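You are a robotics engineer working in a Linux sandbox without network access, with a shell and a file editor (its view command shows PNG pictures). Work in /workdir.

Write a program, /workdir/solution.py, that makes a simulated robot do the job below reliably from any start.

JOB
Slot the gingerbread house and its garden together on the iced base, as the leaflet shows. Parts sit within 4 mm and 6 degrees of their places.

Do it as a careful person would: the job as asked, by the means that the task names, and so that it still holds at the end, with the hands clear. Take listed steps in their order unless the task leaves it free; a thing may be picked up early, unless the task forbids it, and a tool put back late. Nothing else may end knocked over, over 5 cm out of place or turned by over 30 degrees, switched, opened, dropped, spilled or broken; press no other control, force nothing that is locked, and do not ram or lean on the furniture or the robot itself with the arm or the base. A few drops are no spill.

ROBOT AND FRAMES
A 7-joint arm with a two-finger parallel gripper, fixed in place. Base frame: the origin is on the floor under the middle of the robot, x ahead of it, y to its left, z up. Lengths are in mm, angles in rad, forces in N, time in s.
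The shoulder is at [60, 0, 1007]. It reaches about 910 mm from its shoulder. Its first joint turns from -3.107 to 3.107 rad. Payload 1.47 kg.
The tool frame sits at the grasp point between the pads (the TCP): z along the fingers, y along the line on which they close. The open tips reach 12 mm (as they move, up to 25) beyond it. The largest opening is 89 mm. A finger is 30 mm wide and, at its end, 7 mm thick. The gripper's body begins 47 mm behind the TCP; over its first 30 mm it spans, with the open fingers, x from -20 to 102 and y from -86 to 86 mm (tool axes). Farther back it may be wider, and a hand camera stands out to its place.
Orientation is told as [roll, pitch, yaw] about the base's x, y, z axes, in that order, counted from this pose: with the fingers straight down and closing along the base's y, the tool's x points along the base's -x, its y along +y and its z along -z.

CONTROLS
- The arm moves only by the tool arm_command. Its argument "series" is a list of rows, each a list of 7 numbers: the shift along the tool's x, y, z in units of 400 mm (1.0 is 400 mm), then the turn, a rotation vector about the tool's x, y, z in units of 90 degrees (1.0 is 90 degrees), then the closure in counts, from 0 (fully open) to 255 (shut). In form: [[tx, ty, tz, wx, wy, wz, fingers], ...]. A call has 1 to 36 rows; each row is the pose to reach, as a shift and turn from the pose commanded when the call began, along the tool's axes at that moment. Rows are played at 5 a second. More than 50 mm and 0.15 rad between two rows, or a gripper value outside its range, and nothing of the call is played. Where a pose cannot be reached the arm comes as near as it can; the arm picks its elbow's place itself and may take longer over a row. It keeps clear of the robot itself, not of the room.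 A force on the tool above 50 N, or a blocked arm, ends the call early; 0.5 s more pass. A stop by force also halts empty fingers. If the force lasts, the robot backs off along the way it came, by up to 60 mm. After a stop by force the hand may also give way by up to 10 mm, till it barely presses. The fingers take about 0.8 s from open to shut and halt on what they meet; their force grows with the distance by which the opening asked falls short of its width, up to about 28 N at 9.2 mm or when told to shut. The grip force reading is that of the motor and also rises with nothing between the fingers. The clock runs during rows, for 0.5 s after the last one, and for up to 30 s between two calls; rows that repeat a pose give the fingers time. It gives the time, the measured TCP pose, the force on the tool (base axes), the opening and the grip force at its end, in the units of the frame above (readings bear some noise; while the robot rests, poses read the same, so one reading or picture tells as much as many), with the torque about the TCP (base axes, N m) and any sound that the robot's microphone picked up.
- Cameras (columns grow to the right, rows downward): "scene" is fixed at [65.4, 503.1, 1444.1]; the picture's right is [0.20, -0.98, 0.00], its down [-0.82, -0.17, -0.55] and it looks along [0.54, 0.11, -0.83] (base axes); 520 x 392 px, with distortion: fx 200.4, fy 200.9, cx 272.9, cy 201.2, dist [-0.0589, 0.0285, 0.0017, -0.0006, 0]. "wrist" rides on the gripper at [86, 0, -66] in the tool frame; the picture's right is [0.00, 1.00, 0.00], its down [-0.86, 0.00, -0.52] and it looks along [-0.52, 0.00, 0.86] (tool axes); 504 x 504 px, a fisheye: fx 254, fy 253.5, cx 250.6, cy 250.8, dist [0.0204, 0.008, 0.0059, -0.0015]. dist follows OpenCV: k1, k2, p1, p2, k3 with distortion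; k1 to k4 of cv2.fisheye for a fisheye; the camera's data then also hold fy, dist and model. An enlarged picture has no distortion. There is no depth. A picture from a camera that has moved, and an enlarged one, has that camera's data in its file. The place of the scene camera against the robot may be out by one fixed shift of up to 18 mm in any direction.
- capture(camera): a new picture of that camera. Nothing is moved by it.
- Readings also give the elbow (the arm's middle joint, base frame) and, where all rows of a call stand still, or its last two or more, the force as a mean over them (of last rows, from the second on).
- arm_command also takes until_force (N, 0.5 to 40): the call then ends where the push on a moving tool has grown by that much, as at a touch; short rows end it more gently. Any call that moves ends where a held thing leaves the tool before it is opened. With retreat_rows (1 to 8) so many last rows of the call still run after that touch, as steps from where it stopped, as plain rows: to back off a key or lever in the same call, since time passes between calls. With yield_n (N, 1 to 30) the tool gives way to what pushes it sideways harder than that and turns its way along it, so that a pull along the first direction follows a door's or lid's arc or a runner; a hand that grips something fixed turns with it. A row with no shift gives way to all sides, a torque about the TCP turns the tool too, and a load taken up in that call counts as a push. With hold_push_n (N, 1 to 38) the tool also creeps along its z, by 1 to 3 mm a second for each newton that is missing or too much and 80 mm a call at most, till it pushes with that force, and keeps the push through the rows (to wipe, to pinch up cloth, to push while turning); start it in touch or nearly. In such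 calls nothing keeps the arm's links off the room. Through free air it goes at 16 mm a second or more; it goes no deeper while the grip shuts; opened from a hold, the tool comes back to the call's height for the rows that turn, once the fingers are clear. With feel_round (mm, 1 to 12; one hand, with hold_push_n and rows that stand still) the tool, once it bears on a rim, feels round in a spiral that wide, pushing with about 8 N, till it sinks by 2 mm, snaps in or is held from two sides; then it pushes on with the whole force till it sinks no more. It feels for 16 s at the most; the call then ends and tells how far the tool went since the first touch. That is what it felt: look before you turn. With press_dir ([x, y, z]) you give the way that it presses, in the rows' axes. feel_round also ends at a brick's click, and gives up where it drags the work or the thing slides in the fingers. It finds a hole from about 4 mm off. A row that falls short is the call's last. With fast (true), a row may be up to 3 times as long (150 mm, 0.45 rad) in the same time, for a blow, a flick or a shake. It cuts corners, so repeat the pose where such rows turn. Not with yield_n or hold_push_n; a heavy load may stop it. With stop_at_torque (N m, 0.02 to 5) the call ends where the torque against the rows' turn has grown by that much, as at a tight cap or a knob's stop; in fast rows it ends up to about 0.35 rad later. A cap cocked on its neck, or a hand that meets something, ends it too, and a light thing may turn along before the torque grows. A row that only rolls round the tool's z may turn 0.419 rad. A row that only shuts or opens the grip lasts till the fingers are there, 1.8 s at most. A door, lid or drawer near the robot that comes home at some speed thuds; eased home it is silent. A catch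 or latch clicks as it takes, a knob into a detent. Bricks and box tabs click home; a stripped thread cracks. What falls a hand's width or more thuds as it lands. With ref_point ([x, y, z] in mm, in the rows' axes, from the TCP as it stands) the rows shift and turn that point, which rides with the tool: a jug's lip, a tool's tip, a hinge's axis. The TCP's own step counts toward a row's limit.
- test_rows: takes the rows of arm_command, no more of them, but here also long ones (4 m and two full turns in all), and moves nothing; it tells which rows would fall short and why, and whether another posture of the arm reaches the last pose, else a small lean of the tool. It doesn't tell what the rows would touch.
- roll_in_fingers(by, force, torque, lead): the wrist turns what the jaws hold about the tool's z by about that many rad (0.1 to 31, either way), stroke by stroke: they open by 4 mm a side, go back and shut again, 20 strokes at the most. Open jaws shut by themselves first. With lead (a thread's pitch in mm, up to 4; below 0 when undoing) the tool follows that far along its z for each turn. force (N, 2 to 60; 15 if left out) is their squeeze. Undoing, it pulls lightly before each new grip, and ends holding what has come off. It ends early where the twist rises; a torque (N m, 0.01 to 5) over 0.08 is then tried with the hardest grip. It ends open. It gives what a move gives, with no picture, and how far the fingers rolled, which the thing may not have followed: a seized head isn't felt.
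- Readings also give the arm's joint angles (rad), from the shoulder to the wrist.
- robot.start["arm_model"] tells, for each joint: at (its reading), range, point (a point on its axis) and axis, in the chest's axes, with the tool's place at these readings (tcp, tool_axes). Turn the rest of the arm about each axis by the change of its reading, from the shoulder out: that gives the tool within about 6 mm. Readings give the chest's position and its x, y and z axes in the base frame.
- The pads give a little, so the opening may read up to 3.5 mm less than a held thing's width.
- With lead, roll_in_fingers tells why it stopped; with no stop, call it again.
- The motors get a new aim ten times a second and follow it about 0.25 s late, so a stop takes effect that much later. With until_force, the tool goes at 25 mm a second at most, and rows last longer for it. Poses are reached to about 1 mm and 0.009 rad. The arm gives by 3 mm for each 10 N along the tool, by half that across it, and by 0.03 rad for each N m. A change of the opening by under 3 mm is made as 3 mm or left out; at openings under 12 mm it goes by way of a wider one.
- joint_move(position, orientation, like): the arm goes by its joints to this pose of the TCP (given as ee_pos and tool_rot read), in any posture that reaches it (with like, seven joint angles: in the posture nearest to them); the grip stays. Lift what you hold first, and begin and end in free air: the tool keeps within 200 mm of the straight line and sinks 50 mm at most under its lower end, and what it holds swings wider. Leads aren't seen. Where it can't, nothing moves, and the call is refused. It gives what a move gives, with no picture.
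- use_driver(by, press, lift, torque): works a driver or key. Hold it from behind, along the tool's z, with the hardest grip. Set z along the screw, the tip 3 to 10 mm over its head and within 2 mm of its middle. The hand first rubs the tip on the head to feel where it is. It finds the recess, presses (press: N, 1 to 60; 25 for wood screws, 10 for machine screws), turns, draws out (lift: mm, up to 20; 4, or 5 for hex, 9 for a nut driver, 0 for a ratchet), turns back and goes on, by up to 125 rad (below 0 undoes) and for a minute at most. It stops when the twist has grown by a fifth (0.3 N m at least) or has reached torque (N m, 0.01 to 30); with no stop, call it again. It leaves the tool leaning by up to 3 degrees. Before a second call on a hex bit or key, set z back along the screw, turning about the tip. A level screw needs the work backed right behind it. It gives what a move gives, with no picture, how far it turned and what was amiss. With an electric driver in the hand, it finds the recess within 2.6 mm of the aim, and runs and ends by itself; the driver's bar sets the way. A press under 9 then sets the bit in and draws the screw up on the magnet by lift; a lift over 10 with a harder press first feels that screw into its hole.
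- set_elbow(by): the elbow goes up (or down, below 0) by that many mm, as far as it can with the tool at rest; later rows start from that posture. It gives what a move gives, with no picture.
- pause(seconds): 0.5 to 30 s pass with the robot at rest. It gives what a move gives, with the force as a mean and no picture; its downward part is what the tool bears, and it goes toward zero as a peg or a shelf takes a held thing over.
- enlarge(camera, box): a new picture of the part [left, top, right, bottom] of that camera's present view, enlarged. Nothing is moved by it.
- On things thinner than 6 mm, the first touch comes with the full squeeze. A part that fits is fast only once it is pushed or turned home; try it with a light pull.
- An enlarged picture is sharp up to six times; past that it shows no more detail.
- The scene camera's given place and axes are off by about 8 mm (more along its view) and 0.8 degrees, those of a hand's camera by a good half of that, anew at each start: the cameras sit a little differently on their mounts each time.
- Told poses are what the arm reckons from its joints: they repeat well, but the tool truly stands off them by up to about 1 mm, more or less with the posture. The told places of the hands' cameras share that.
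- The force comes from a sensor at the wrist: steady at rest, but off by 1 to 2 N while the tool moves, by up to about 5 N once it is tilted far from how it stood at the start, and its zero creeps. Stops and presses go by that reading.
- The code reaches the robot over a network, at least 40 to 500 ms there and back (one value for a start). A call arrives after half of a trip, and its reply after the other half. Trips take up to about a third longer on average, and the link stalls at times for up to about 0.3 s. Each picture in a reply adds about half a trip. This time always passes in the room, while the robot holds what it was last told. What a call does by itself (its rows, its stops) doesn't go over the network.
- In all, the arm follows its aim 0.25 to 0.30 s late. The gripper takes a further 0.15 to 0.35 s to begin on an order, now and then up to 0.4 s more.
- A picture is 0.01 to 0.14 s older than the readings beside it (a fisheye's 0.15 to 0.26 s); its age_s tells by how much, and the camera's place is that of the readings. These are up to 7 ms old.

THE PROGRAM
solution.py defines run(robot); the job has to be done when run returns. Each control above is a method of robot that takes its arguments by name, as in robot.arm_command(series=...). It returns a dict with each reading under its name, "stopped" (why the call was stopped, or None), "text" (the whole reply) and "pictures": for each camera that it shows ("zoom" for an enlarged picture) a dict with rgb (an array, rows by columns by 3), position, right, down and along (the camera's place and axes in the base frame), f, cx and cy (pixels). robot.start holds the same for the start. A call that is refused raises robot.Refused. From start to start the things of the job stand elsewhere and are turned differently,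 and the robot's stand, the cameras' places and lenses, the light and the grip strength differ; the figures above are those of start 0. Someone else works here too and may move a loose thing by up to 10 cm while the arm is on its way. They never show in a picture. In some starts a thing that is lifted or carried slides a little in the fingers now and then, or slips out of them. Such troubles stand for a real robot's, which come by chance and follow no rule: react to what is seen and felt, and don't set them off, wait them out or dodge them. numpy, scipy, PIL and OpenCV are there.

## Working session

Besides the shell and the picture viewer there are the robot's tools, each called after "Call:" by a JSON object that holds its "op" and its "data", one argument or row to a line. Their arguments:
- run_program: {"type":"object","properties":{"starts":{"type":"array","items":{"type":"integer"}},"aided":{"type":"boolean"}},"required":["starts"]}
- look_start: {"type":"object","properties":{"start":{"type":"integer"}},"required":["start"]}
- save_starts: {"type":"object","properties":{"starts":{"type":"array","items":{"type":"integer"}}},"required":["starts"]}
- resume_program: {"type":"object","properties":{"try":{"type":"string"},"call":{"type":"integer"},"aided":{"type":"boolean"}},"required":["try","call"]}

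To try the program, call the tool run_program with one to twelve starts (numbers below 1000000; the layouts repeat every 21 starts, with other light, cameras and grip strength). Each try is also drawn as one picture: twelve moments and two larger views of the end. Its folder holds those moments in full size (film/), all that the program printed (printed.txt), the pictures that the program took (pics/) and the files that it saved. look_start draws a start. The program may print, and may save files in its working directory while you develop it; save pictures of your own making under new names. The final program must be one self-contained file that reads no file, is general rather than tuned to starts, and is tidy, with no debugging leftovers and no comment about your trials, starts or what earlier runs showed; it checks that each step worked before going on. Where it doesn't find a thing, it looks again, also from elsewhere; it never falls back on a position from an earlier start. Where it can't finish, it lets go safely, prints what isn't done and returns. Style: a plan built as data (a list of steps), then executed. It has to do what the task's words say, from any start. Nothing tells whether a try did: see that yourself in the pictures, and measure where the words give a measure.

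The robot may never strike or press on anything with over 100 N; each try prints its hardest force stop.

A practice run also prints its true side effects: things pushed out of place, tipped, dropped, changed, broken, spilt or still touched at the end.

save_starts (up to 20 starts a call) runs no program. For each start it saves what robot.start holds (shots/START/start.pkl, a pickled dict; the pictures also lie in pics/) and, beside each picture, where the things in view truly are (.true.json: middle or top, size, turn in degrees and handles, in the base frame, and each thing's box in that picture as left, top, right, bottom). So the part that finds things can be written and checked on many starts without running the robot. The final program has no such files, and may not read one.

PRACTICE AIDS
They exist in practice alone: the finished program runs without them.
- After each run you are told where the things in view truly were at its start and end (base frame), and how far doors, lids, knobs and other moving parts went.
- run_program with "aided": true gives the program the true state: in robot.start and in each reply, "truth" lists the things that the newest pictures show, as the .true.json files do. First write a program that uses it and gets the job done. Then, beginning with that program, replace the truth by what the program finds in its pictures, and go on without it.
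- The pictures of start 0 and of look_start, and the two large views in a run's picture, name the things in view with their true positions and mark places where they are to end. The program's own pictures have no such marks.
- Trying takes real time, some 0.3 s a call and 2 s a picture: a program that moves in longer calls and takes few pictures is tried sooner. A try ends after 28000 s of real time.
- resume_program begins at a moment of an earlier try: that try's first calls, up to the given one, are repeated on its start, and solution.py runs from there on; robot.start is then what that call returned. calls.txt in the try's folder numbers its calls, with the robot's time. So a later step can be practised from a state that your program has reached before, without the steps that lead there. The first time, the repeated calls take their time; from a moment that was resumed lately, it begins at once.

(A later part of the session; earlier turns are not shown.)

```bash
cd /workdir; ls; wc -l src/*; cat src/80_build.py
```

```text
__pycache__
build.sh
dev
dev.log
mont.py
pics
runs
shots
solution.py
src
start0
v
   120 src/00_head.py
   190 src/10_solids.py
   127 src/20_shapes.py
   122 src/30_views.py
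   159 src/40_fit.py
   243 src/45_search.py
   239 src/50_arm.py
   239 src/60_plan.py
   327 src/65_grips.py
   590 src/70_scene.py
   181 src/75_insert.py
   302 src/80_build.py
  2839 total
# ---------------------------------------------------------------------------------------------
# Doing the steps
# ---------------------------------------------------------------------------------------------

class Builder:
    """Carries out the plan.

    The arm goes on for about the overrun before a drop is felt.
    """

    ROUNDS, OVERRUN = 16, 70.0

    def __init__(self, robot):
        self.arm = Arm(robot)
        self.kinematics = self.arm.kinematics
        self.mover = Mover(self.arm, [])
        self.scene = Scene(Eyes(robot, self.arm), self.mover)
        self.planner, self.base = Planner(self.scene), self.scene.base

    def prepare(self):
        self.arm.fingers(gap_for(THICK))
        views = self.scene.survey()
        for part in self.scene.parts:
            if part.step.board is None:
                self.scene.find(part, views)
        with suppress(Trouble):
            self.draw_rack_near()

    def draw_rack_near(self):
        """Pulls the rack round a little by one of its parts, if its far parts are hard to reach."""
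        rack, kinematics = self.scene.boards["rack"], self.kinematics
        load = self.scene.load(rack)
        others = [body for body in self.scene.bodies if body not in load and body is not self.scene.table]
        far = [part for part in load[1:] if part.kind in (WALLS, GABLES)]
        middle = shift(*RACK.centre)

        def moved(x, y, degrees):
            return rack.pose @ middle @ spot(x, y, 0, degrees * DEG) @ inverse(middle)

        def effort(x, y, degrees):
            total = 3 * any((x, y, degrees)) + np.hypot(x, y) / 30 + abs(degrees) / 15
            for part in far:
                grips, widths, costs, _ = grips_of(part.kind)
                usual = (grips[:, 2, 2] < -0.7) & (widths == THICK)
                poses = moved(x, y, degrees) @ part.local @ grips[usual]
                total += np.min(costs[usual] + 2 * leaning(poses) + 2 * kinematics.strain(shift(z=25) @ poses))
            return total

        shifts = [(0, 0)] + [tuple(point) for radius in (20, 38) for point in circle(radius, 0, 0, 7, np.pi, 2 * np.pi)]
        moves = sorted(((*point, degrees) for point in shifts for degrees in range(-21, 22, 7)),
                       key=lambda move: effort(*move))
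        for move in moves[:moves.index((0, 0, 0))]:
            way = steps_through([rack.pose, moved(*move)], 8, 0.05)
            if clearance(RACK, way, others, 7).min() >= min(6, clearance(RACK, rack.pose, others, 7)[0] - 1):
                return self.drag(rack, way[-1])

    def drag(self, board, goal):
        """Slides a board over the table by a part that stands in it."""
        for handle in [part for part in self.scene.load(board)[1:] if part.kind is FENCES]:
            transfer = self.planner.best(handle, [Place(handle.pose, board, 0)])
            if transfer:
                grip = self.grasp(handle, transfer).grip
                way = steps_through([board.pose, goal], 2, 0.01)
                self.arm.follow([T @ handle.local @ grip for T in way], step=3, swing=0.02, until_force=25)
                board.local = self.arm.pose @ inverse(handle.local @ grip)
                self.let_go(transfer.width)
                return self.scene.find_board(board, self.scene.measure_board)

    def approach(self, part, grip, opening):
        """Looks at the part on the way to it, and brings the fingers to it."""
        arm = self.arm
        arm.fingers(opening)
        for back, closely in ((2.5 * STANDOFF, False), (STANDOFF, True)):
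            T = part.pose @ grip @ shift(z=-back)
            if self.kinematics.postures(T)[1][0] > 8 or self.mover.room(T)[0] < 3:
                T = part.pose @ grip @ shift(z=-STANDOFF)
            try:
                self.mover.travel(T)
            except Trouble:
                part.vain_grips.append(part.pose @ grip)
                raise
            if not self.scene.measure(part, closely):
                raise Trouble(f"the {part.name} isn't where it was")
        T, gently = part.pose @ grip, 0 if part.parent else 7
        if arm.follow([T @ shift(z=4 - STANDOFF), T @ shift(z=-gently)], step=4.5, until_force=4.5) and gently:
            arm.follow([T], step=1.2, until_force=3)
        if apart(arm.pose, T)[0] > (4 if gently else 2.5):
            part.vain_grips.append(T)
            self.back_off()
            raise Trouble(f"the fingers met something at the {part.name}")

    def slide(self, part, slide):
        """Pushes a part over the ground, or draws it along under the fingertips, and finds it again."""
        arm = self.arm
        self.approach(part, slide.grip, slide.opening)
        before, start, end = part.middle, arm.pose, shift(*slide.move) @ arm.aim
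        if slide.presses:
            way = steps_through([arm.aim, end], 2.5, 0.03)
            for rows in [[arm.aim] * 8] + [way[k:k + 14] for k in range(0, len(way), 14)]:
                height = shift(z=arm.aim[2, 3] - rows[0][2, 3])
                went = arm.send([height @ T for T in rows], hold_push_n=5, press_dir=(-Z @ arm.aim[:3, :3]).tolist())
                if not went or arm.pose[2, 3] < start[2, 3] - 4:
                    break
        else:
            arm.follow([end], step=3, until_force=4)
        part.put(shift(*(arm.pose - start)[:2, 3]) @ part.pose)
        arm.follow([shift(*unit(slide.move) * (0 if slide.presses else -4)) @ arm.aim])
        self.back_off()
        self.search(part)
        part.vain_slides = part.vain_slides + [slide] if np.linalg.norm(part.middle - before) < 7 else []

    def grasp(self, part, transfer):
        """Closes the fingers on the part. Returns the transfer as gripped."""
        arm = self.arm
        self.approach(part, transfer.grip, gap_for(transfer.width))
        lean = np.arctan2(*part.pose[2, 1:3])
        if part.parent and transfer.width < 10 and part.pose[2, 2] > 0.9 and DEG < abs(lean) < 12 * DEG:
            part.local = part.local @ shift(z=5) @ turn(X, -lean) @ shift(z=-5)
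            arm.follow([part.pose @ transfer.grip], step=3, swing=0.04, until_force=4.5)
        off = between(part.pose @ transfer.grip, arm.pose) * (1, 0, 1, 0, 1, 0)
        arm.pinch(transfer.width, part.kind.squeeze + 4 * ramp(transfer.width, 20, 60))
        if not arm.holds(transfer.width):
            part.vain_grips.append(arm.pose)
            self.let_go(transfer.width)
            raise Trouble(f"the fingers missed the {part.name}")
        return transfer._replace(grip=transfer.grip @ twist(off))

    def back_off(self):
        self.arm.follow([self.arm.aim @ shift(z=-STANDOFF)], step=10)

    def let_go(self, width):
        self.arm.fingers(gap_for(width))
        self.back_off()

    def is_at_home(self, part):
        """Tells whether the part is in its place, however well or badly."""
        return part.parent is self.base and apart(part.home(self.base), part.pose)[0] < 30

    def is_covered(self, part):
        """Tells whether a part of a later step is in place over this one."""
        later = [other for other in self.scene.parts[self.scene.parts.index(part) + 1:] if self.is_at_home(other)]
        return self.is_at_home(part) and clearance(part.shape, shift(z=20) @ part.pose, later, 1)[0] < -2

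    def mates(self, part):
        """The parts of earlier steps with which this one interlocks."""
        earlier = self.scene.parts[:self.scene.parts.index(part)] if part.step.entry > 2 * DEPTH else []
        return [other for other in earlier if clearance(part.shape, part.home(self.base), [other], 2)[0] < 2]

    def way_up(self):
        """The move that frees a loose part once it is held: straight up, or aslant from under something."""
        def rubbing(way):
            poses = [shift(*way * distance) @ self.arm.aim for distance in range(4, 37, 4)]
            return ramp(-self.mover.room(poses, 2), -1, 2).sum() - way[2] + self.kinematics.strain(poses[-1]) / 10

        return 30 * min([Z] + [unit((x, y, z)) for z in (6, 2, 0.8, 0.2) for x, y in circle(1, count=8)], key=rubbing)

    def pick(self, part, transfer):
        """Takes the part up."""
        arm = self.arm
        depth = part.step.entry if self.is_at_home(part) else DEPTH if part.parent is self.base else STOCK_DEPTH
        transfer = self.grasp(part, transfer)
        origin = Place(part.pose, part.parent, depth, (2, 0.5))
        Hold(arm, part, transfer, origin)
        if not arm.follow([shift(*((depth + 9) * Z if origin.parent else self.way_up())) @ arm.aim], step=4):
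            raise Trouble(f"the {part.name} didn't come up")

    def sits(self, part):
        """Tells whether the part is in its place. At first it has to be well within the tolerance."""
        there = part in self.scene.bodies and not part.rides_on(self.arm.tool)
        return there and part.error(self.base) < (0.75 if part.puts < 3 else 0.95)

    def put(self, part):
        """Sets the held part where it is to go, lets go and looks at it. One that won't go in may be taken back."""
        hold = part.parent
        while not Insertion(self.scene, part).run():
            if not (hold.lay_level or hold.place.interlocks) or hold.place is hold.origin:
                raise Trouble(f"the {part.name} won't go in")
            hold.place = hold.origin if hold.origin.parent and not hold.lay_level else Place(hold.origin.pose, None, 0)
        if hold.place.parent:
            part.set_at(hold.place)
        else:
            part.put(part.pose)
        part.puts += self.sits(part)
        self.let_go(hold.width)
        if not self.scene.examine(part, from_here=True):
            raise Trouble(f"the {part.name} isn't where it was put")
        if self.is_at_home(part) and not self.sits(part):
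            self.scene.examine(part)

    def stands(self, part):
        """Tells whether the part stands in a board about as it should, wherever that board is now."""
        if part.parent:
            self.scene.find_board(part.parent, self.scene.measure_board)
            self.scene.know(part)
            if self.scene.examine(part):
                return True
        self.scene.forget(part)
        return False

    def recover(self, part):
        """Finds out how things stand after a trouble."""
        arm, scene = self.arm, self.scene
        if part.rides_on(arm.tool):
            hold = part.parent
            if arm.holds(hold.width):
                return scene.find_board(self.base, scene.measure_board)
            part.put(part.pose)
            scene.forget(part)
            self.let_go(hold.width)
            back, on = ((place.goal() - part.pose)[:3, 3] * (1, 1, 0) for place in (hold.origin, hold.place))
            way_back = np.linalg.norm(back)
            fell = shift(*unit(back) * min(way_back, self.OVERRUN)) @ part.pose
            for place, close in ((hold.place, np.linalg.norm(on) < 15), (hold.origin, way_back < 2 * self.OVERRUN)):
                part.put(place.goal(), place.parent)
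                if close and self.stands(part):
                    return
            part.put(fell)
        elif part in scene.bodies:
            self.stands(part)

    def inspect(self, part):
        """Looks at a part once more. What differs from before has to be seen twice."""
        sat = self.sits(part)
        if not self.is_covered(part) and not (self.scene.examine(part) and self.sits(part) == sat):
            if not self.scene.examine(part):
                self.scene.forget(part)

    def search(self, part):
        """Finds a lost part, and checks the things that it may have struck."""
        if not self.scene.find(part):
            part.rounds += self.ROUNDS // 2
            return
        for board in self.scene.boards.values():
            if clearance(part.shape, part.pose, [board], 120)[0] < 120:
                for other in self.scene.misfits(board):
                    self.inspect(other)

    def advance(self, part):
        """Does the next thing that brings the part nearer to its place."""
        try:
            if part not in self.scene.bodies:
                self.search(part)
            elif part.rides_on(self.arm.tool):
                self.put(part)
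            elif self.is_covered(part):
                raise Trouble(f"something rests on the {part.name}")
            elif transfer := self.planner.onward(part) or self.planner.aside(part):
                self.pick(part, transfer)
                self.put(part)
            elif slide := self.planner.slide(part):
                self.slide(part, slide)
            else:
                raise Trouble(f"no grip suits the {part.name}")
        except Trouble:
            with suppress(Trouble):
                self.recover(part)
        if self.sits(part):
            part.put(part.home(self.base) if part.error(self.base) < 0.5 else part.pose, self.base)
        elif not part.rides_on(self.arm.tool):
            for mate in self.mates(part):
                self.inspect(mate)

    def work_off(self):
        """Works on the first step that isn't done, till all are."""
        while undone := [part for part in self.scene.parts if not self.sits(part)]:
            part = max(undone, key=lambda part: part.rides_on(self.arm.tool))
            part.rounds += 1
            if part.rounds > self.ROUNDS:
                raise Trouble(f"the {part.name} can't be put in its place")
            self.advance(part)

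    def build(self):
        self.prepare()
        self.work_off()
        for part in self.scene.parts:
            self.inspect(part)
        self.work_off()

    def withdraw(self):
        """Sets down what the hand may still hold, and takes the hand clear."""
        arm, scene = self.arm, self.scene
        for part in [part for part in scene.parts if part.rides_on(arm.tool)]:
            hold = part.parent
            with suppress(Trouble):
                self.mover.travel(shift(z=hold.origin.entry + 15) @ hold.origin.pose @ inverse(part.pose) @ arm.pose)
            arm.follow([shift(z=scene.table.position[2] - arm.pose[2, 3]) @ arm.aim], step=4, until_force=3)
            part.put(part.pose)
            self.let_go(hold.width)
        with suppress(Trouble):
            self.mover.overview(bearing(self.kinematics.outward(self.base.position)), 0)


def run(robot):
    builder = Builder(robot)
    try:
        builder.build()
    except (Trouble, robot.Refused) as trouble:
        print(f"Stopped: {trouble}.")
    left = [part.name for part in builder.scene.parts if not builder.sits(part)]
    with suppress(robot.Refused):
        builder.withdraw()
    print(f"Not in place: {', '.join(left)}." if left else "The house and its garden are built.")
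```

```bash
cd /workdir; sed -n 650,740p runs/050_start143/printed.txt | cut -c1-220; cat dev/hooks.py
```

```text
# ---- development hooks ----
import pickle, traceback, time as _time
np.set_printoptions(precision=2, suppress=True, linewidth=200)
DEV = dict(n=0, t=0.0, truth={}, log=open('dev.log', 'w'))
def LOG(*a):
    print('%6.1f' % DEV['t'], *a, file=DEV['log'], flush=True)
def dg(s): return np.r_[s[:3], s[3:] / DEG]
def _draw(view, outlines):
    im = np.ascontiguousarray(view.picture['rgb'][..., ::-1]).copy()
    for o in outlines:
        if o.view is not view: continue
        u = view.project(carry(o.body.pose, o.points)); m = o.matched()
        for p, g in zip(u, m):
            cv2.circle(im, tuple(np.clip(np.round(p * 4), -9999, 9999).astype(int).tolist()), 4, (255, 255, 0) if g > .3 else (255, 0, 255), -1, cv2.LINE_AA, 2)
    return cv2.resize(im, (504, 504 * im.shape[0] // im.shape[1]))
_fit = Fit.__init__
def _fit2(self, views, bodies, free, scenery, reach, priors=None):
    before = {f: f.local for f in free}; t0 = _time.process_time()
    DEV['n'] += 1
    _fit(self, views, bodies, free, scenery, reach, priors)
    ims = [_draw(v, self.outlines) for v in views[:4]]; h = max(i.shape[0] for i in ims)
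    cv2.imwrite('fit%03d.jpg' % DEV['n'], np.hstack([np.pad(i, ((0, h - i.shape[0]), (0, 0), (0, 0))) for i in ims]), [1, 88])
    sup = ' '.join('%s %d/%.2f' % (b.name.replace(' ', '_'), *self.support(b)) for b in bodies if self.support(b)[0] > 0 or b in free or b.parent in free and type(b.parent) is Hold)
    LOG('  fit%03d' % DEV['n'], '%.1fs' % (_time.process_time() - t0), sup[:230])
    for f in list(free)[:3]:
        LOG('       ', getattr(f, 'name', type(f).__name__), dg(between(before[f], f.local)), ('IH %s' % dg(between(f.first, f.local))) if type(f) is Hold else '')
Fit.__init__ = _fit2
_vote = vote
def vote(views, pattern, *a, **k):
    s, T = _vote(views, pattern, *a, **k); LOG('  vote', len(views), len(pattern), '%.2f' % s, T[:2, 3], '%.0f' % (bearing(T[:, 0]) / DEG)); return s, T
_take = Arm.take
def _take2(self, reply, aim=None):
    DEV['t'] = reply['t']; DEV['reply'] = reply; _take(self, reply, aim)
    if self.stopped: LOG('  STOP', str(self.stopped)[:70], reply['ft_force'], 'w', self.opening)
    elif aim is not None and apart(aim, self.pose)[0] > 3: LOG('  SHORT', dg(between(aim, self.pose)), self.joints, reply['text'][-150:].replace('\n', ' '))
Arm.take = _take2
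_choose = choose_transfer
def choose_transfer(k, part, *a):
    t0 = _time.process_time(); tr = _choose(k, part, *a)
    LOG('  grip', None if tr is None else (tr.grip[:3, 3].round(), tr.grip[:3, 0].round(1), 'lean %.0f %.0f cost %.1f' % (lean_of(part.pose @ tr.grip) / DEG, lean_of(tr.place.goal() @ tr.grip) / DEG, tr.cost), 'w', tr.width, 'to', carry(inverse(DEV['B'].base.pose), tr.place.position).round()), '%.1fs' % (_time.process_time() - t0)); return tr
def _wrap(cls, name, after=None):
    f = getattr(cls, name)
    def g(self, *a, **k):
        r = f(self, *a, **k); after(self, a, k, r); return r
    setattr(cls, name, g)
def _held(arm):
    B = DEV['B']
    for p in B.scene.parts:
        if p.rides_on(arm.tool):
            return min((dg(between(B.base.pose @ p.step.place @ y, p.pose)) for y in p.kind.symmetries), key=lambda s: abs(s[3:]).max())
_wrap(Arm, 'follow', lambda s, a, k, r: k.get('until_force') and LOG('  guarded', r, _held(s), DEV['reply']['ft_force']))
_wrap(Arm, 'settle', lambda s, a, k, r: LOG('  settle', _held(s)))
_wrap(Arm, 'fingers', lambda s, a, k, r: s.grip_force > 1 and s.opening > 3 and LOG('  closed', s.opening, 'F', DEV['reply']['grip_force'], 'joints', s.joints))
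_wrap(Scene, 'measure_held', lambda s, a, k, r: LOG('  held', _held(s.mover.arm), 'IH', dg(between(a[0].parent.first, a[0].parent.local)).round(1), 'w', s.mover.arm.opening, _truth(a[0])))
_wrap(Scene, 'examine', lambda s, a, k, r: LOG('  examined', r, min((dg(between(s.base.pose @ a[0].step.place @ y, a[0].pose)) for y in a[0].kind.symmetries), key=lambda s: abs(s[3:]).max()).round(1), _truth(a[0])))
_wrap(Scene, 'oddities', lambda s, a, k, r: LOG('  oddities', np.round(r[:6]).tolist()))
_wrap(Scene, 'recognise', lambda s, a, k, r: LOG('  RECOGNISE', r, a[1].round(), a[0].middle.round(1), a[0].pose[2, :3], _truth(a[0])))
_wrap(Builder, 'way_up', lambda s, a, k, r: LOG('  way_up', r))
_wrap(Scene, 'find_nose', lambda s, a, k, r: LOG('  nose', r, a[0].position, a[0].pose[:3, 2], '%.1f' % (bearing(a[0].pose[:, 0]) / DEG)))
_wrap(Builder, 'drag', lambda s, a, k, r: LOG('  dragged, off goal', dg(between(a[1], a[0].pose))))
_wrap(Insertion, 'probe', lambda s, a, k, r: LOG('  PROBE', a[0], 'at', dg(s.error()), 'F', r[0], 'end %.1f' % s.far_end(*r)))
_route = Mover.route
def _route2(self, goal):
    t0 = _time.process_time(); r = _route(self, goal)
    if len(r) > 1: LOG('  route', (r[0][:3, 3] - self.arm.pose[:3, 3]).round(), (r[-2][:3, 3] - goal[:3, 3]).round(), '%.1fs' % (_time.process_time() - t0))
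    return r
Mover.route = _route2
_adv = Builder.advance
def _adv2(self, part):
    if DEV.get('cur') is not part:
        LOG('MOVE', part.name); DEV['cur'] = part
    if not part.rides_on(self.arm.tool): _dump(self)
    _adv(self, part)
    if self.sits(part): LOG('DONE', part.name, min((dg(between(self.base.pose @ part.step.place @ y, part.pose)) for y in part.kind.symmetries), key=lambda s: abs(s[3:]).max()), 'rounds', part.rounds)
Builder.advance = _adv2
_wrap(Insertion, 'sound', lambda s, a, k, r: LOG('  SOUNDED', r, 'IH', dg(between(s.hold.first, s.hold.local)).round(1)))
_wrap(Insertion, 'feel_down', lambda s, a, k, r: a[2][1] == 5 and LOG('  felt', r, '%.1f' % s.level()))
_wrap(Mover, 'untangle', lambda s, a, k, r: LOG('  UNTANGLED', s.arm.joints))
_wrap(Scene, 'misfits', lambda s, a, k, r: LOG('  misfits', a[0].name, [p.name for p in r]))
_wrap(Builder, 'inspect', lambda s, a, k, r: LOG('  inspected', a[0].name, s.sits(a[0])))
_wrap(Planner, 'slide', lambda s, a, k, r: LOG('  SLIDE plan', r and ((r.move @ a[0].pose[:3, :3]).round(), 'presses' if r.presses else 'pushes', 'lean %.0f' % (lean_of(a[0].pose @ r.grip) / DEG))))
_wrap(Builder, 'slide', lambda s, a, k, r: LOG('  SLID', a[0].middle.round(), 'vain', len(a[0].vain_slides)))
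_wrap(Arm, 'send', lambda s, a, k, r: k.get('hold_push_n') and LOG('  pushed', r, len(a[0]), s.pose[:3, 3], s.wrench[0]))
_trouble = Trouble.__init__
def _trouble2(self, *a):
    LOG('TROUBLE', *a); _trouble(self, *a)
Trouble.__init__ = _trouble2
_init = Builder.__init__
def _init2(self, robot): DEV['B'] = self; _init(self, robot)
Builder.__init__ = _init2
_run = run
def run(robot):
    try: _run(robot)
    except Exception as e:
        LOG(traceback.format_exc()); print('EXC', repr(e))
_elbow = Arm.raise_elbow
def _elbow2(self):
    q, t = self.joints, DEV['t']; _elbow(self); LOG('  elbow', q, self.joints, '%.1fs' % (DEV['t'] - t))
Arm.raise_elbow = _elbow2
_wrap(Arm, 'jump', lambda s, a, k, r: LOG('  jump', r, s.joints))
def pack(v): return dict(pic=v.picture, cam='wrist' if v.camera is DEV['B'].scene.eyes.cameras['wrist'] else 'scene', carrier=v.carrier.local, hand=v.hand.local, w=round(DEV['B'].arm.opening))
DEV['looks'] = []
def _look_after(s, a, k, v):
    B = DEV['B']
    DEV['looks'].append(dict(cam=a[0], carrier=v.carrier.local, hand=v.hand.local, w=round(s.arm.opening), t=DEV['t'], fit=DEV['n'] + 1, camlocal=v.camera.local, gains=v.camera.gains,
                             bodies=[(b.name, b.pose, getattr(b.parent, 'name', None if b.parent is None else 'held')) for b in B.scene.bodies]))
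    pickle.dump(DEV['looks'], open('looks.pkl', 'wb'))
_wrap(Eyes, 'look', _look_after)

def _truth(p):
    """the true middle in the part's believed frame, and true yaw and tilt"""
    c = carry(p.pose, p.shape.centre); key = p.name.split()[-1]
    ts = [x for x in DEV['truth'] if key in x['name'] and np.linalg.norm(np.array(x['centre']) - c) < 30]
    if not ts: return ''
    x = min(ts, key=lambda x: np.linalg.norm(np.array(x['centre']) - c))
    return 'TRUE %s yaw %.1f tilt %s' % (carry(inverse(p.pose), x['centre']).round(1) - p.shape.centre.round(1), (x['yaw'] - bearing(p.pose[:, 0]) / DEG + 90) % 180 - 90, x['tilt'])
class _Spy:
    def __init__(s, r): s.r = r
    def note(s, x): DEV['truth'] = x.get('truth', []) + [t for t in DEV['truth'] if DEV.get('tt') == DEV['t']]; DEV['tt'] = DEV['t']; return x
    def capture(s, **k): return s.note(s.r.capture(**k))
    def enlarge(s, **k): return s.note(s.r.enlarge(**k))
_wrap(Eyes, '__init__', lambda s, a, k, r: setattr(s, 'robot', _Spy(s.robot)))
_wrap(Scene, 'measure', lambda s, a, k, r: LOG('  measured', r, _truth(a[0])))

# ---- resuming ----
DEV['calls'] = 0; DEV['states'] = []
class _Robot:
    def __init__(s, r):
        s._r, s.start, s.Refused = r, dict(r.start), r.Refused
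        if 'STATE' in globals():
            s.start.update(STATE['start']); DEV['calls'] = STATE['call']
            s.start['pictures'] = {k: s.capture(camera=k)['pictures'][k] for k in ('scene', 'wrist')}
    def __getattr__(s, name):
        f = getattr(s._r, name)
        def g(**k):
            DEV['calls'] += 1; r = f(**k)
            if 'sound' in r['text'].lower() or 'hear' in r['text'].lower(): LOG('  SOUND', [l for l in r['text'].split('\n') if 'sound' in l.lower() or 'hear' in l.lower()])
            return r
        return g
_run2 = run
def run(robot): _run2(_Robot(robot))
def _dump(B):
    s = B.arm.robot.start
    DEV['states'].append(dict(t=DEV['t'], call=DEV['calls'], start={k: s[k] for k in ('arm_model', 'chest axes', 'chest position')},
        cams={k: (c.local, c.gains) for k, c in B.scene.eyes.cameras.items()},
        bodies=[(b.name, b.pose, getattr(b.parent, 'name', None)) for b in B.scene.bodies]))
    pickle.dump(DEV['states'], open('states.pkl', 'wb'))
def _restore(self):
    sc = self.scene; named = {b.name: b for b in sc.parts + list(sc.boards.values()) + [sc.table, sc.leaflet]}
    for k, (T, g) in STATE['cams'].items(): sc.eyes.cameras[k].local, sc.eyes.cameras[k].gains = T, g
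    for n, T, p in STATE['bodies']: named[n].put(T)
    for n, T, p in STATE['bodies']:
        named[n].put(T, named.get(p)); sc.know(named[n])
if 'STATE' in globals(): Builder.prepare = _restore

def _work_on(self):
    """as work_off, but goes on after a step has failed"""
    P = self.scene.parts; failed = DEV.setdefault('failed', [])
    needs = {3: (0, 1), 4: (0, 1), 6: (0, 1, 3, 4), 7: (0, 1, 3, 4), 8: (0, 1, 3, 4, 6, 7), 11: (9,), 12: (10,)}
    while undone := [p for k, p in enumerate(P) if not self.sits(p) and k not in failed and k in DEV.get('only', range(17)) and not set(needs.get(k, ())) & set(failed)]:
        part = max(undone, key=lambda part: part.rides_on(self.arm.tool)); part.rounds += 1
        if part.rounds > self.ROUNDS:
            LOG('FAILED', part.name); print('FAILED', part.name); failed.append(P.index(part))
            if part.rides_on(self.arm.tool): self.withdraw()
        else: self.advance(part)
    LOG('INSPECT')
Builder.work_off = _work_on
Builder.ROUNDS = 14
_insp = Builder.inspect
Builder.inspect = lambda s, p: p in s.scene.bodies and (p.parent or s.sits(p)) and _insp(s, p)

class _TimeUp(BaseException): pass
DEV["limit"] = 3000
_take3 = Arm.take
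def _take4(self, reply, aim=None):
    _take3(self, reply, aim)
    if DEV['t'] > DEV['limit'] + (STATE['t'] if 'STATE' in globals() and 't' in STATE else 0): raise _TimeUp()
Arm.take = _take4
_run3 = run
def run(robot):
    try: _run3(robot)
    except _TimeUp: LOG('TIME UP'); print('TIME UP')
_run4 = run
def run(robot):
    import resource
    _run4(robot); LOG('PEAK MB', resource.getrusage(0).ru_maxrss // 1024)
```

```bash
cd /workdir; ls runs/050_start143 | head -20; sed -n 640,760p runs/050_start143/dev.log | cut -c1-240
```

```text
calls.txt
dev.log
film
film.png
fit001.jpg
fit002.jpg
fit003.jpg
fit004.jpg
fit005.jpg
fit006.jpg
fit007.jpg
fit008.jpg
fit009.jpg
fit010.jpg
fit011.jpg
fit012.jpg
fit013.jpg
fit014.jpg
fit015.jpg
fit016.jpg
 768.7   route [-0. -0.  0.] [0. 0. 0.] 0.1s
 773.5   fit122 0.2s rack 506/0.88
 773.5         rack [-0.1  -1.14 -0.17  0.05  0.02  0.05] 
 773.5         Frame [ 0.03 -0.22  0.33  0.07  0.05  0.  ] 
 773.5         Frame [ 0.29 -0.13  0.23 -0.01  0.06  0.03] 
 773.5   fit123 0.1s left_light_tree_half 165/0.77
 773.5         left light tree half [ 1.07  0.76  0.12  0.92  0.08 -1.  ] 
 773.5   examined True [ -17.2 -211.6   11.2  -89.3   13.   -13. ] 
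 773.5   route [0. 0. 0.] [-0.  0.  0.] 0.1s
 776.5   fit124 0.9s base 547/0.78 snowman 140/0.89 left_roof_panel 206/0.73 right_roof_panel 173/0.57 chimney 48/0.53 left_dark_tree_half 24/0.22 right_dark_tree_half 17/0.17
 776.5         base [-0.32 -0.35  0.   -0.04 -0.02  0.02] 
 776.5   misfits base ['left side wall', 'right side wall', 'door', 'back gable', 'front gable', 'left dark tree half', 'right dark tree half']
 776.5   route [ 0. -0.  0.] [-0.  0. 35.] 0.2s
 782.5   route [ 0.  0. 35.] [0. 0. 0.] 0.2s
 788.9   fit125 1.4s base 522/0.94 left_side_wall 44/0.98 right_side_wall 9/0.82 door 84/0.73 back_gable 8/0.89 front_gable 7/0.80 left_roof_panel 140/0.81 right_roof_panel 1/0.07 left_dark_tree_half 93/0.49 right_dark_tree_half 126/0.75
 788.9         left side wall [ 0.25  0.16 -0.    0.04  0.14  0.45] 
 788.9         base [ 0.26  0.29 -0.    0.03  0.03 -0.19] 
 788.9         Frame [ 0.08 -0.24  0.33  0.1   0.01 -0.  ] 
 788.9   examined True [ 0.3  0.2 -0.   0.   0.1  0.5] 
 788.9   inspected left side wall True
 792.7   route [0. 0. 0.] [ 0.  0. 35.] 0.2s
 797.0   fit126 1.5s base 591/0.81 left_side_wall 0/0.12 right_side_wall 77/0.92 door 57/0.74 front_gable 5/0.25 left_roof_panel 26/0.74 right_roof_panel 163/0.65 chimney 21/0.95 right_dark_tree_half 198/0.65
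 797.0         right side wall [-0.4  -2.34 -0.    2.03  0.5   3.07] 
 797.0         base [-0.27  0.07 -0.   -0.01 -0.01  0.05] 
 797.0         Frame [ 0.3  -0.17  0.42 -0.06  0.15 -0.05] 
 797.0   examined True [-0.4 -2.3 -0.   2.   0.5  3.1] 
 797.0   route [ 0. -0. 35.] [ 0.  0. 35.] 0.2s
 803.3   route [ 0.  0. 35.] [-0.  0. 35.] 0.2s
 808.0   fit127 1.5s base 610/0.79 left_side_wall 1/0.08 right_side_wall 72/0.95 door 68/0.62 front_gable 14/0.92 right_roof_panel 143/0.59 chimney 23/0.96 left_dark_tree_half 5/0.31 right_dark_tree_half 65/0.26
 808.0         right side wall [-0.12 -0.77  0.   -0.6   0.14  0.81] 
 808.0         base [-0.01 -0.    0.    0.    0.    0.13] 
 808.0         Frame [ 0.08 -0.1   0.24 -0.03  0.06  0.09] 
 808.0   examined True [-0.5 -3.1 -0.   1.4  0.6  3.9] 
 808.0   inspected right side wall False
 808.0   route [-0.  0. 35.] [ 0.  0. 70.] 0.3s
 815.9   route [0. 0. 0.] [0. 0. 0.] 0.2s
 820.0   fit128 1.4s base 667/0.91 left_side_wall 39/0.89 right_side_wall 10/0.54 door 222/0.82 front_gable 27/0.51 snowman 86/0.82 left_roof_panel 108/0.63 left_dark_tree_half 66/0.51 right_dark_tree_half 7/0.21
 820.0         door [ 0.2  -0.26  0.1  -0.12 -0.07  0.22] 
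 820.0         base [ 0.19 -0.11  0.    0.02  0.01 -0.02] 
 820.0         Frame [ 0.22 -0.19  0.56  0.01 -0.01  0.06] 
 820.0   examined True [ 0.2 -0.3  0.1 -0.1 -0.1  0.2] 
 820.0   inspected door True
 820.0   inspected back gable True
 820.0   inspected front gable True
 820.0   route [-0. -0.  0.] [-0. -0. 70.] 0.4s
 825.3   route [-0.  0.  0.] [ 0.  0. 35.] 0.3s
 833.1   fit129 1.5s base 691/0.93 left_side_wall 23/0.75 right_side_wall 9/0.90 door 71/0.62 front_gable 16/0.94 snowman 223/0.68 left_roof_panel 261/0.90 left_dark_tree_half 252/0.71
 833.1         left dark tree half [0.03 0.03 0.09 0.11 0.01 0.06] 
 833.1         base [ 0.11  0.17 -0.    0.01 -0.01 -0.03] 
 833.1         Frame [-0.39  0.06  0.36  0.05 -0.06  0.06] 
 833.1   examined True [-0.5 -0.3 -0.2 -0.5 -0.2 -1.2] 
 833.1   inspected left dark tree half True
 833.1   route [ 0. -0.  0.] [ 0.  0. 70.] 0.3s
 838.5   route [0. 0. 0.] [ 0.  0. 35.] 0.3s
 847.2   fit130 1.0s base 613/0.91 right_side_wall 4/0.50 door 105/0.71 front_gable 20/0.93 right_roof_panel 218/0.93 right_dark_tree_half 245/0.72
 847.2         right dark tree half [-0.78  0.5  -0.06  0.04 -0.37  0.57] 
 847.2         base [-0.64  0.45  0.   -0.01 -0.02 -0.01] 
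 847.2         Frame [ 0.24 -0.75  0.89 -0.21  0.23 -0.05] 
 847.2   examined True [-0.8  0.5 -0.1  0.  -0.4  0.6] 
 847.2   inspected right dark tree half True
 847.2   route [ 0. -0.  0.] [0. 0. 0.] 0.1s
 852.7   fit131 0.3s rack 613/0.84 right_light_tree_half 66/0.87 left_fence 2/0.04 right_fence 99/0.97
 852.7         rack [ 2.09 -0.35 -0.16  0.06  0.02 -0.05] 
 852.7   misfits rack ['left fence']
 854.8   elbow [ 1.85  0.74 -0.95  1.23  0.58  1.45  2.18] [ 1.5   0.57 -0.33  1.25  0.18  1.35  2.38] 2.1s
 854.8   route [-0. -0.  0.] [0. 0. 0.] 0.2s
 857.3   route [-0.  0.  0.] [ 0.  0. 35.] 0.2s
 864.9   fit132 0.5s rack 422/0.80 right_light_tree_half 181/0.69 left_fence 186/0.89 right_fence 17/0.55
 864.9         left fence [-0.61 -1.47 -0.57  0.6  -0.1  -0.18] 
 864.9         rack [-0.06 -0.12 -0.01 -0.02  0.02 -0.06] 
 864.9         Frame [ 0.66 -0.1   0.32  0.02  0.07  0.17] 
 864.9   examined True [-190.1   41.3   -3.4    0.6   -0.    12. ] 
 864.9   inspected left fence False
 864.9   route [-0.  0.  0.] [0. 0. 0.] 0.2s
 868.9   route [ 0. -0.  0.] [ 0. -0. 35.] 0.3s
 876.6   fit133 1.2s base 677/0.92 left_side_wall 26/0.77 right_side_wall 9/0.90 door 69/0.60 front_gable 16/0.94 snowman 222/0.68 left_roof_panel 258/0.90 left_dark_tree_half 256/0.72
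 876.6         left dark tree half [-0.07 -0.01 -0.05 -0.17  0.09  0.2 ] 
 876.6         base [ 0.48 -0.48 -0.    0.01  0.02  0.03] 
 876.6         Frame [-0.34 -0.28  0.27 -0.03  0.1   0.03] 
 876.6   examined True [-0.6 -0.3 -0.2 -0.7 -0.1 -1. ] 
 876.6   inspected left dark tree half True
 876.6 MOVE right side wall
 876.6 TROUBLE something rests on the right side wall
 876.6   route [-0. -0.  0.] [0. 0. 0.] 0.2s
 880.4   fit134 1.3s base 663/0.83 front_gable 1/0.17 snowman 141/0.80 left_roof_panel 222/0.77 right_roof_panel 266/0.89 chimney 90/0.90 left_dark_tree_half 46/0.50 right_dark_tree_half 85/0.68
 880.4         base [ 0.05  0.1   0.23 -0.21 -0.2   0.01] 
 880.4   route [0. 0. 0.] [ 0.  0. 35.] 0.2s
 887.8   route [ 0.  0. 35.] [ 0.  0. 35.] 0.2s
 892.6   fit135 1.6s base 590/0.76 left_side_wall 1/0.09 right_side_wall 72/0.95 door 70/0.64 front_gable 13/0.88 right_roof_panel 197/0.82 chimney 22/0.96 left_dark_tree_half 5/0.27 right_dark_tree_half 117/0.47
 892.6         right side wall [ 0.   -0.03 -0.   -0.85  0.06  0.08] 
 892.6         base [-0.42  0.05 -0.23  0.17  0.21  0.01] 
 892.6         Frame [ 0.03 -0.4   0.24 -0.15  0.19  0.15] 
 892.6   examined True [-0.5 -3.2 -0.   0.6  0.6  4. ] 
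 892.6 TROUBLE something rests on the right side wall
 892.6   route [-0.  0. 35.] [0. 0. 0.] 0.1s
 897.2   fit136 1.3s base 550/0.76 snowman 135/0.80 left_roof_panel 212/0.72 right_roof_panel 197/0.69 chimney 82/0.92 left_dark_tree_half 21/0.20 right_dark_tree_half 24/0.23
 897.2         base [ 0.76 -0.13 -0.06 -0.29 -0.15  0.01] 
 897.2   route [0. 0. 0.] [ 0.  0. 35.] 0.2s
 902.7   route [ 0. -0. 35.] [-0. -0. 35.] 0.2s
 907.5   fit137 1.6s base 599/0.78 left_side_wall 1/0.06 right_side_wall 73/0.95 door 70/0.64 front_gable 14/0.92 right_roof_panel 203/0.85 chimney 21/0.95 left_dark_tree_half 5/0.28 right_dark_tree_half 117/0.46
 907.5         right side wall [-0.02 -0.23 -0.   -0.36 -0.02  0.15] 
 907.5         base [-0.64  0.17  0.06  0.28  0.15 -0.  ] 
 907.5         Frame [ 0.13 -0.22  0.21 -0.17  0.2   0.13] 
 907.5   examined True [-0.5 -3.4 -0.   0.2  0.6  4.1] 
 907.5 TROUBLE something rests on the right side wall
 907.5   route [ 0.  0. 35.] [0. 0. 0.] 0.1s
 912.0   fit138 1.2s base 555/0.77 snowman 140/0.83 left_roof_panel 216/0.73 right_roof_panel 196/0.69 chimney 82/0.91 left_dark_tree_half 22/0.21 right_dark_tree_half 25/0.24
 912.0         base [ 0.47 -0.25 -0.3  -0.28 -0.13 -0.01] 
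 912.0   route [ 0. -0.  0.] [ 0.  0. 35.] 0.2s
 917.4   route [ 0.  0. 35.] [ 0.  0. 35.] 0.2s
 922.2   fit139 1.6s base 610/0.79 left_side_wall 1/0.06 right_side_wall 74/0.96 door 70/0.63 front_gable 14/0.94 right_roof_panel 194/0.81 chimney 21/0.95 left_dark_tree_half 6/0.35 right_dark_tree_half 122/0.47
 922.2         right side wall [-0.03  0.07  0.    0.06 -0.05  0.16] 
 922.2         base [-0.41  0.32  0.31  0.29  0.13 -0.01] 
 922.2         Frame [-0.08 -0.15  0.37 -0.12  0.15  0.13] 
 922.2   examined True [-0.5 -3.3 -0.   0.3  0.6  4.3] 
 922.2 TROUBLE something rests on the right side wall
 925.1   elbow [ 0.5   0.85 -0.48  1.27  0.59  1.51 -0.62] [ 0.4   0.82 -0.32  1.28  0.48  1.47 -0.57] 2.9s
 925.1   route [ 0. -0. 35.] [0. 0. 0.] 0.1s
 927.8   fit140 1.3s base 554/0.77 snowman 135/0.80 left_roof_panel 213/0.72 right_roof_panel 198/0.70 chimney 80/0.90 left_dark_tree_half 22/0.21 right_dark_tree_half 25/0.23
 927.8         base [ 0.62 -0.38  0.01 -0.29 -0.13  0.01] 
 927.8   route [0. 0. 0.] [ 0.  0. 35.] 0.2s
```

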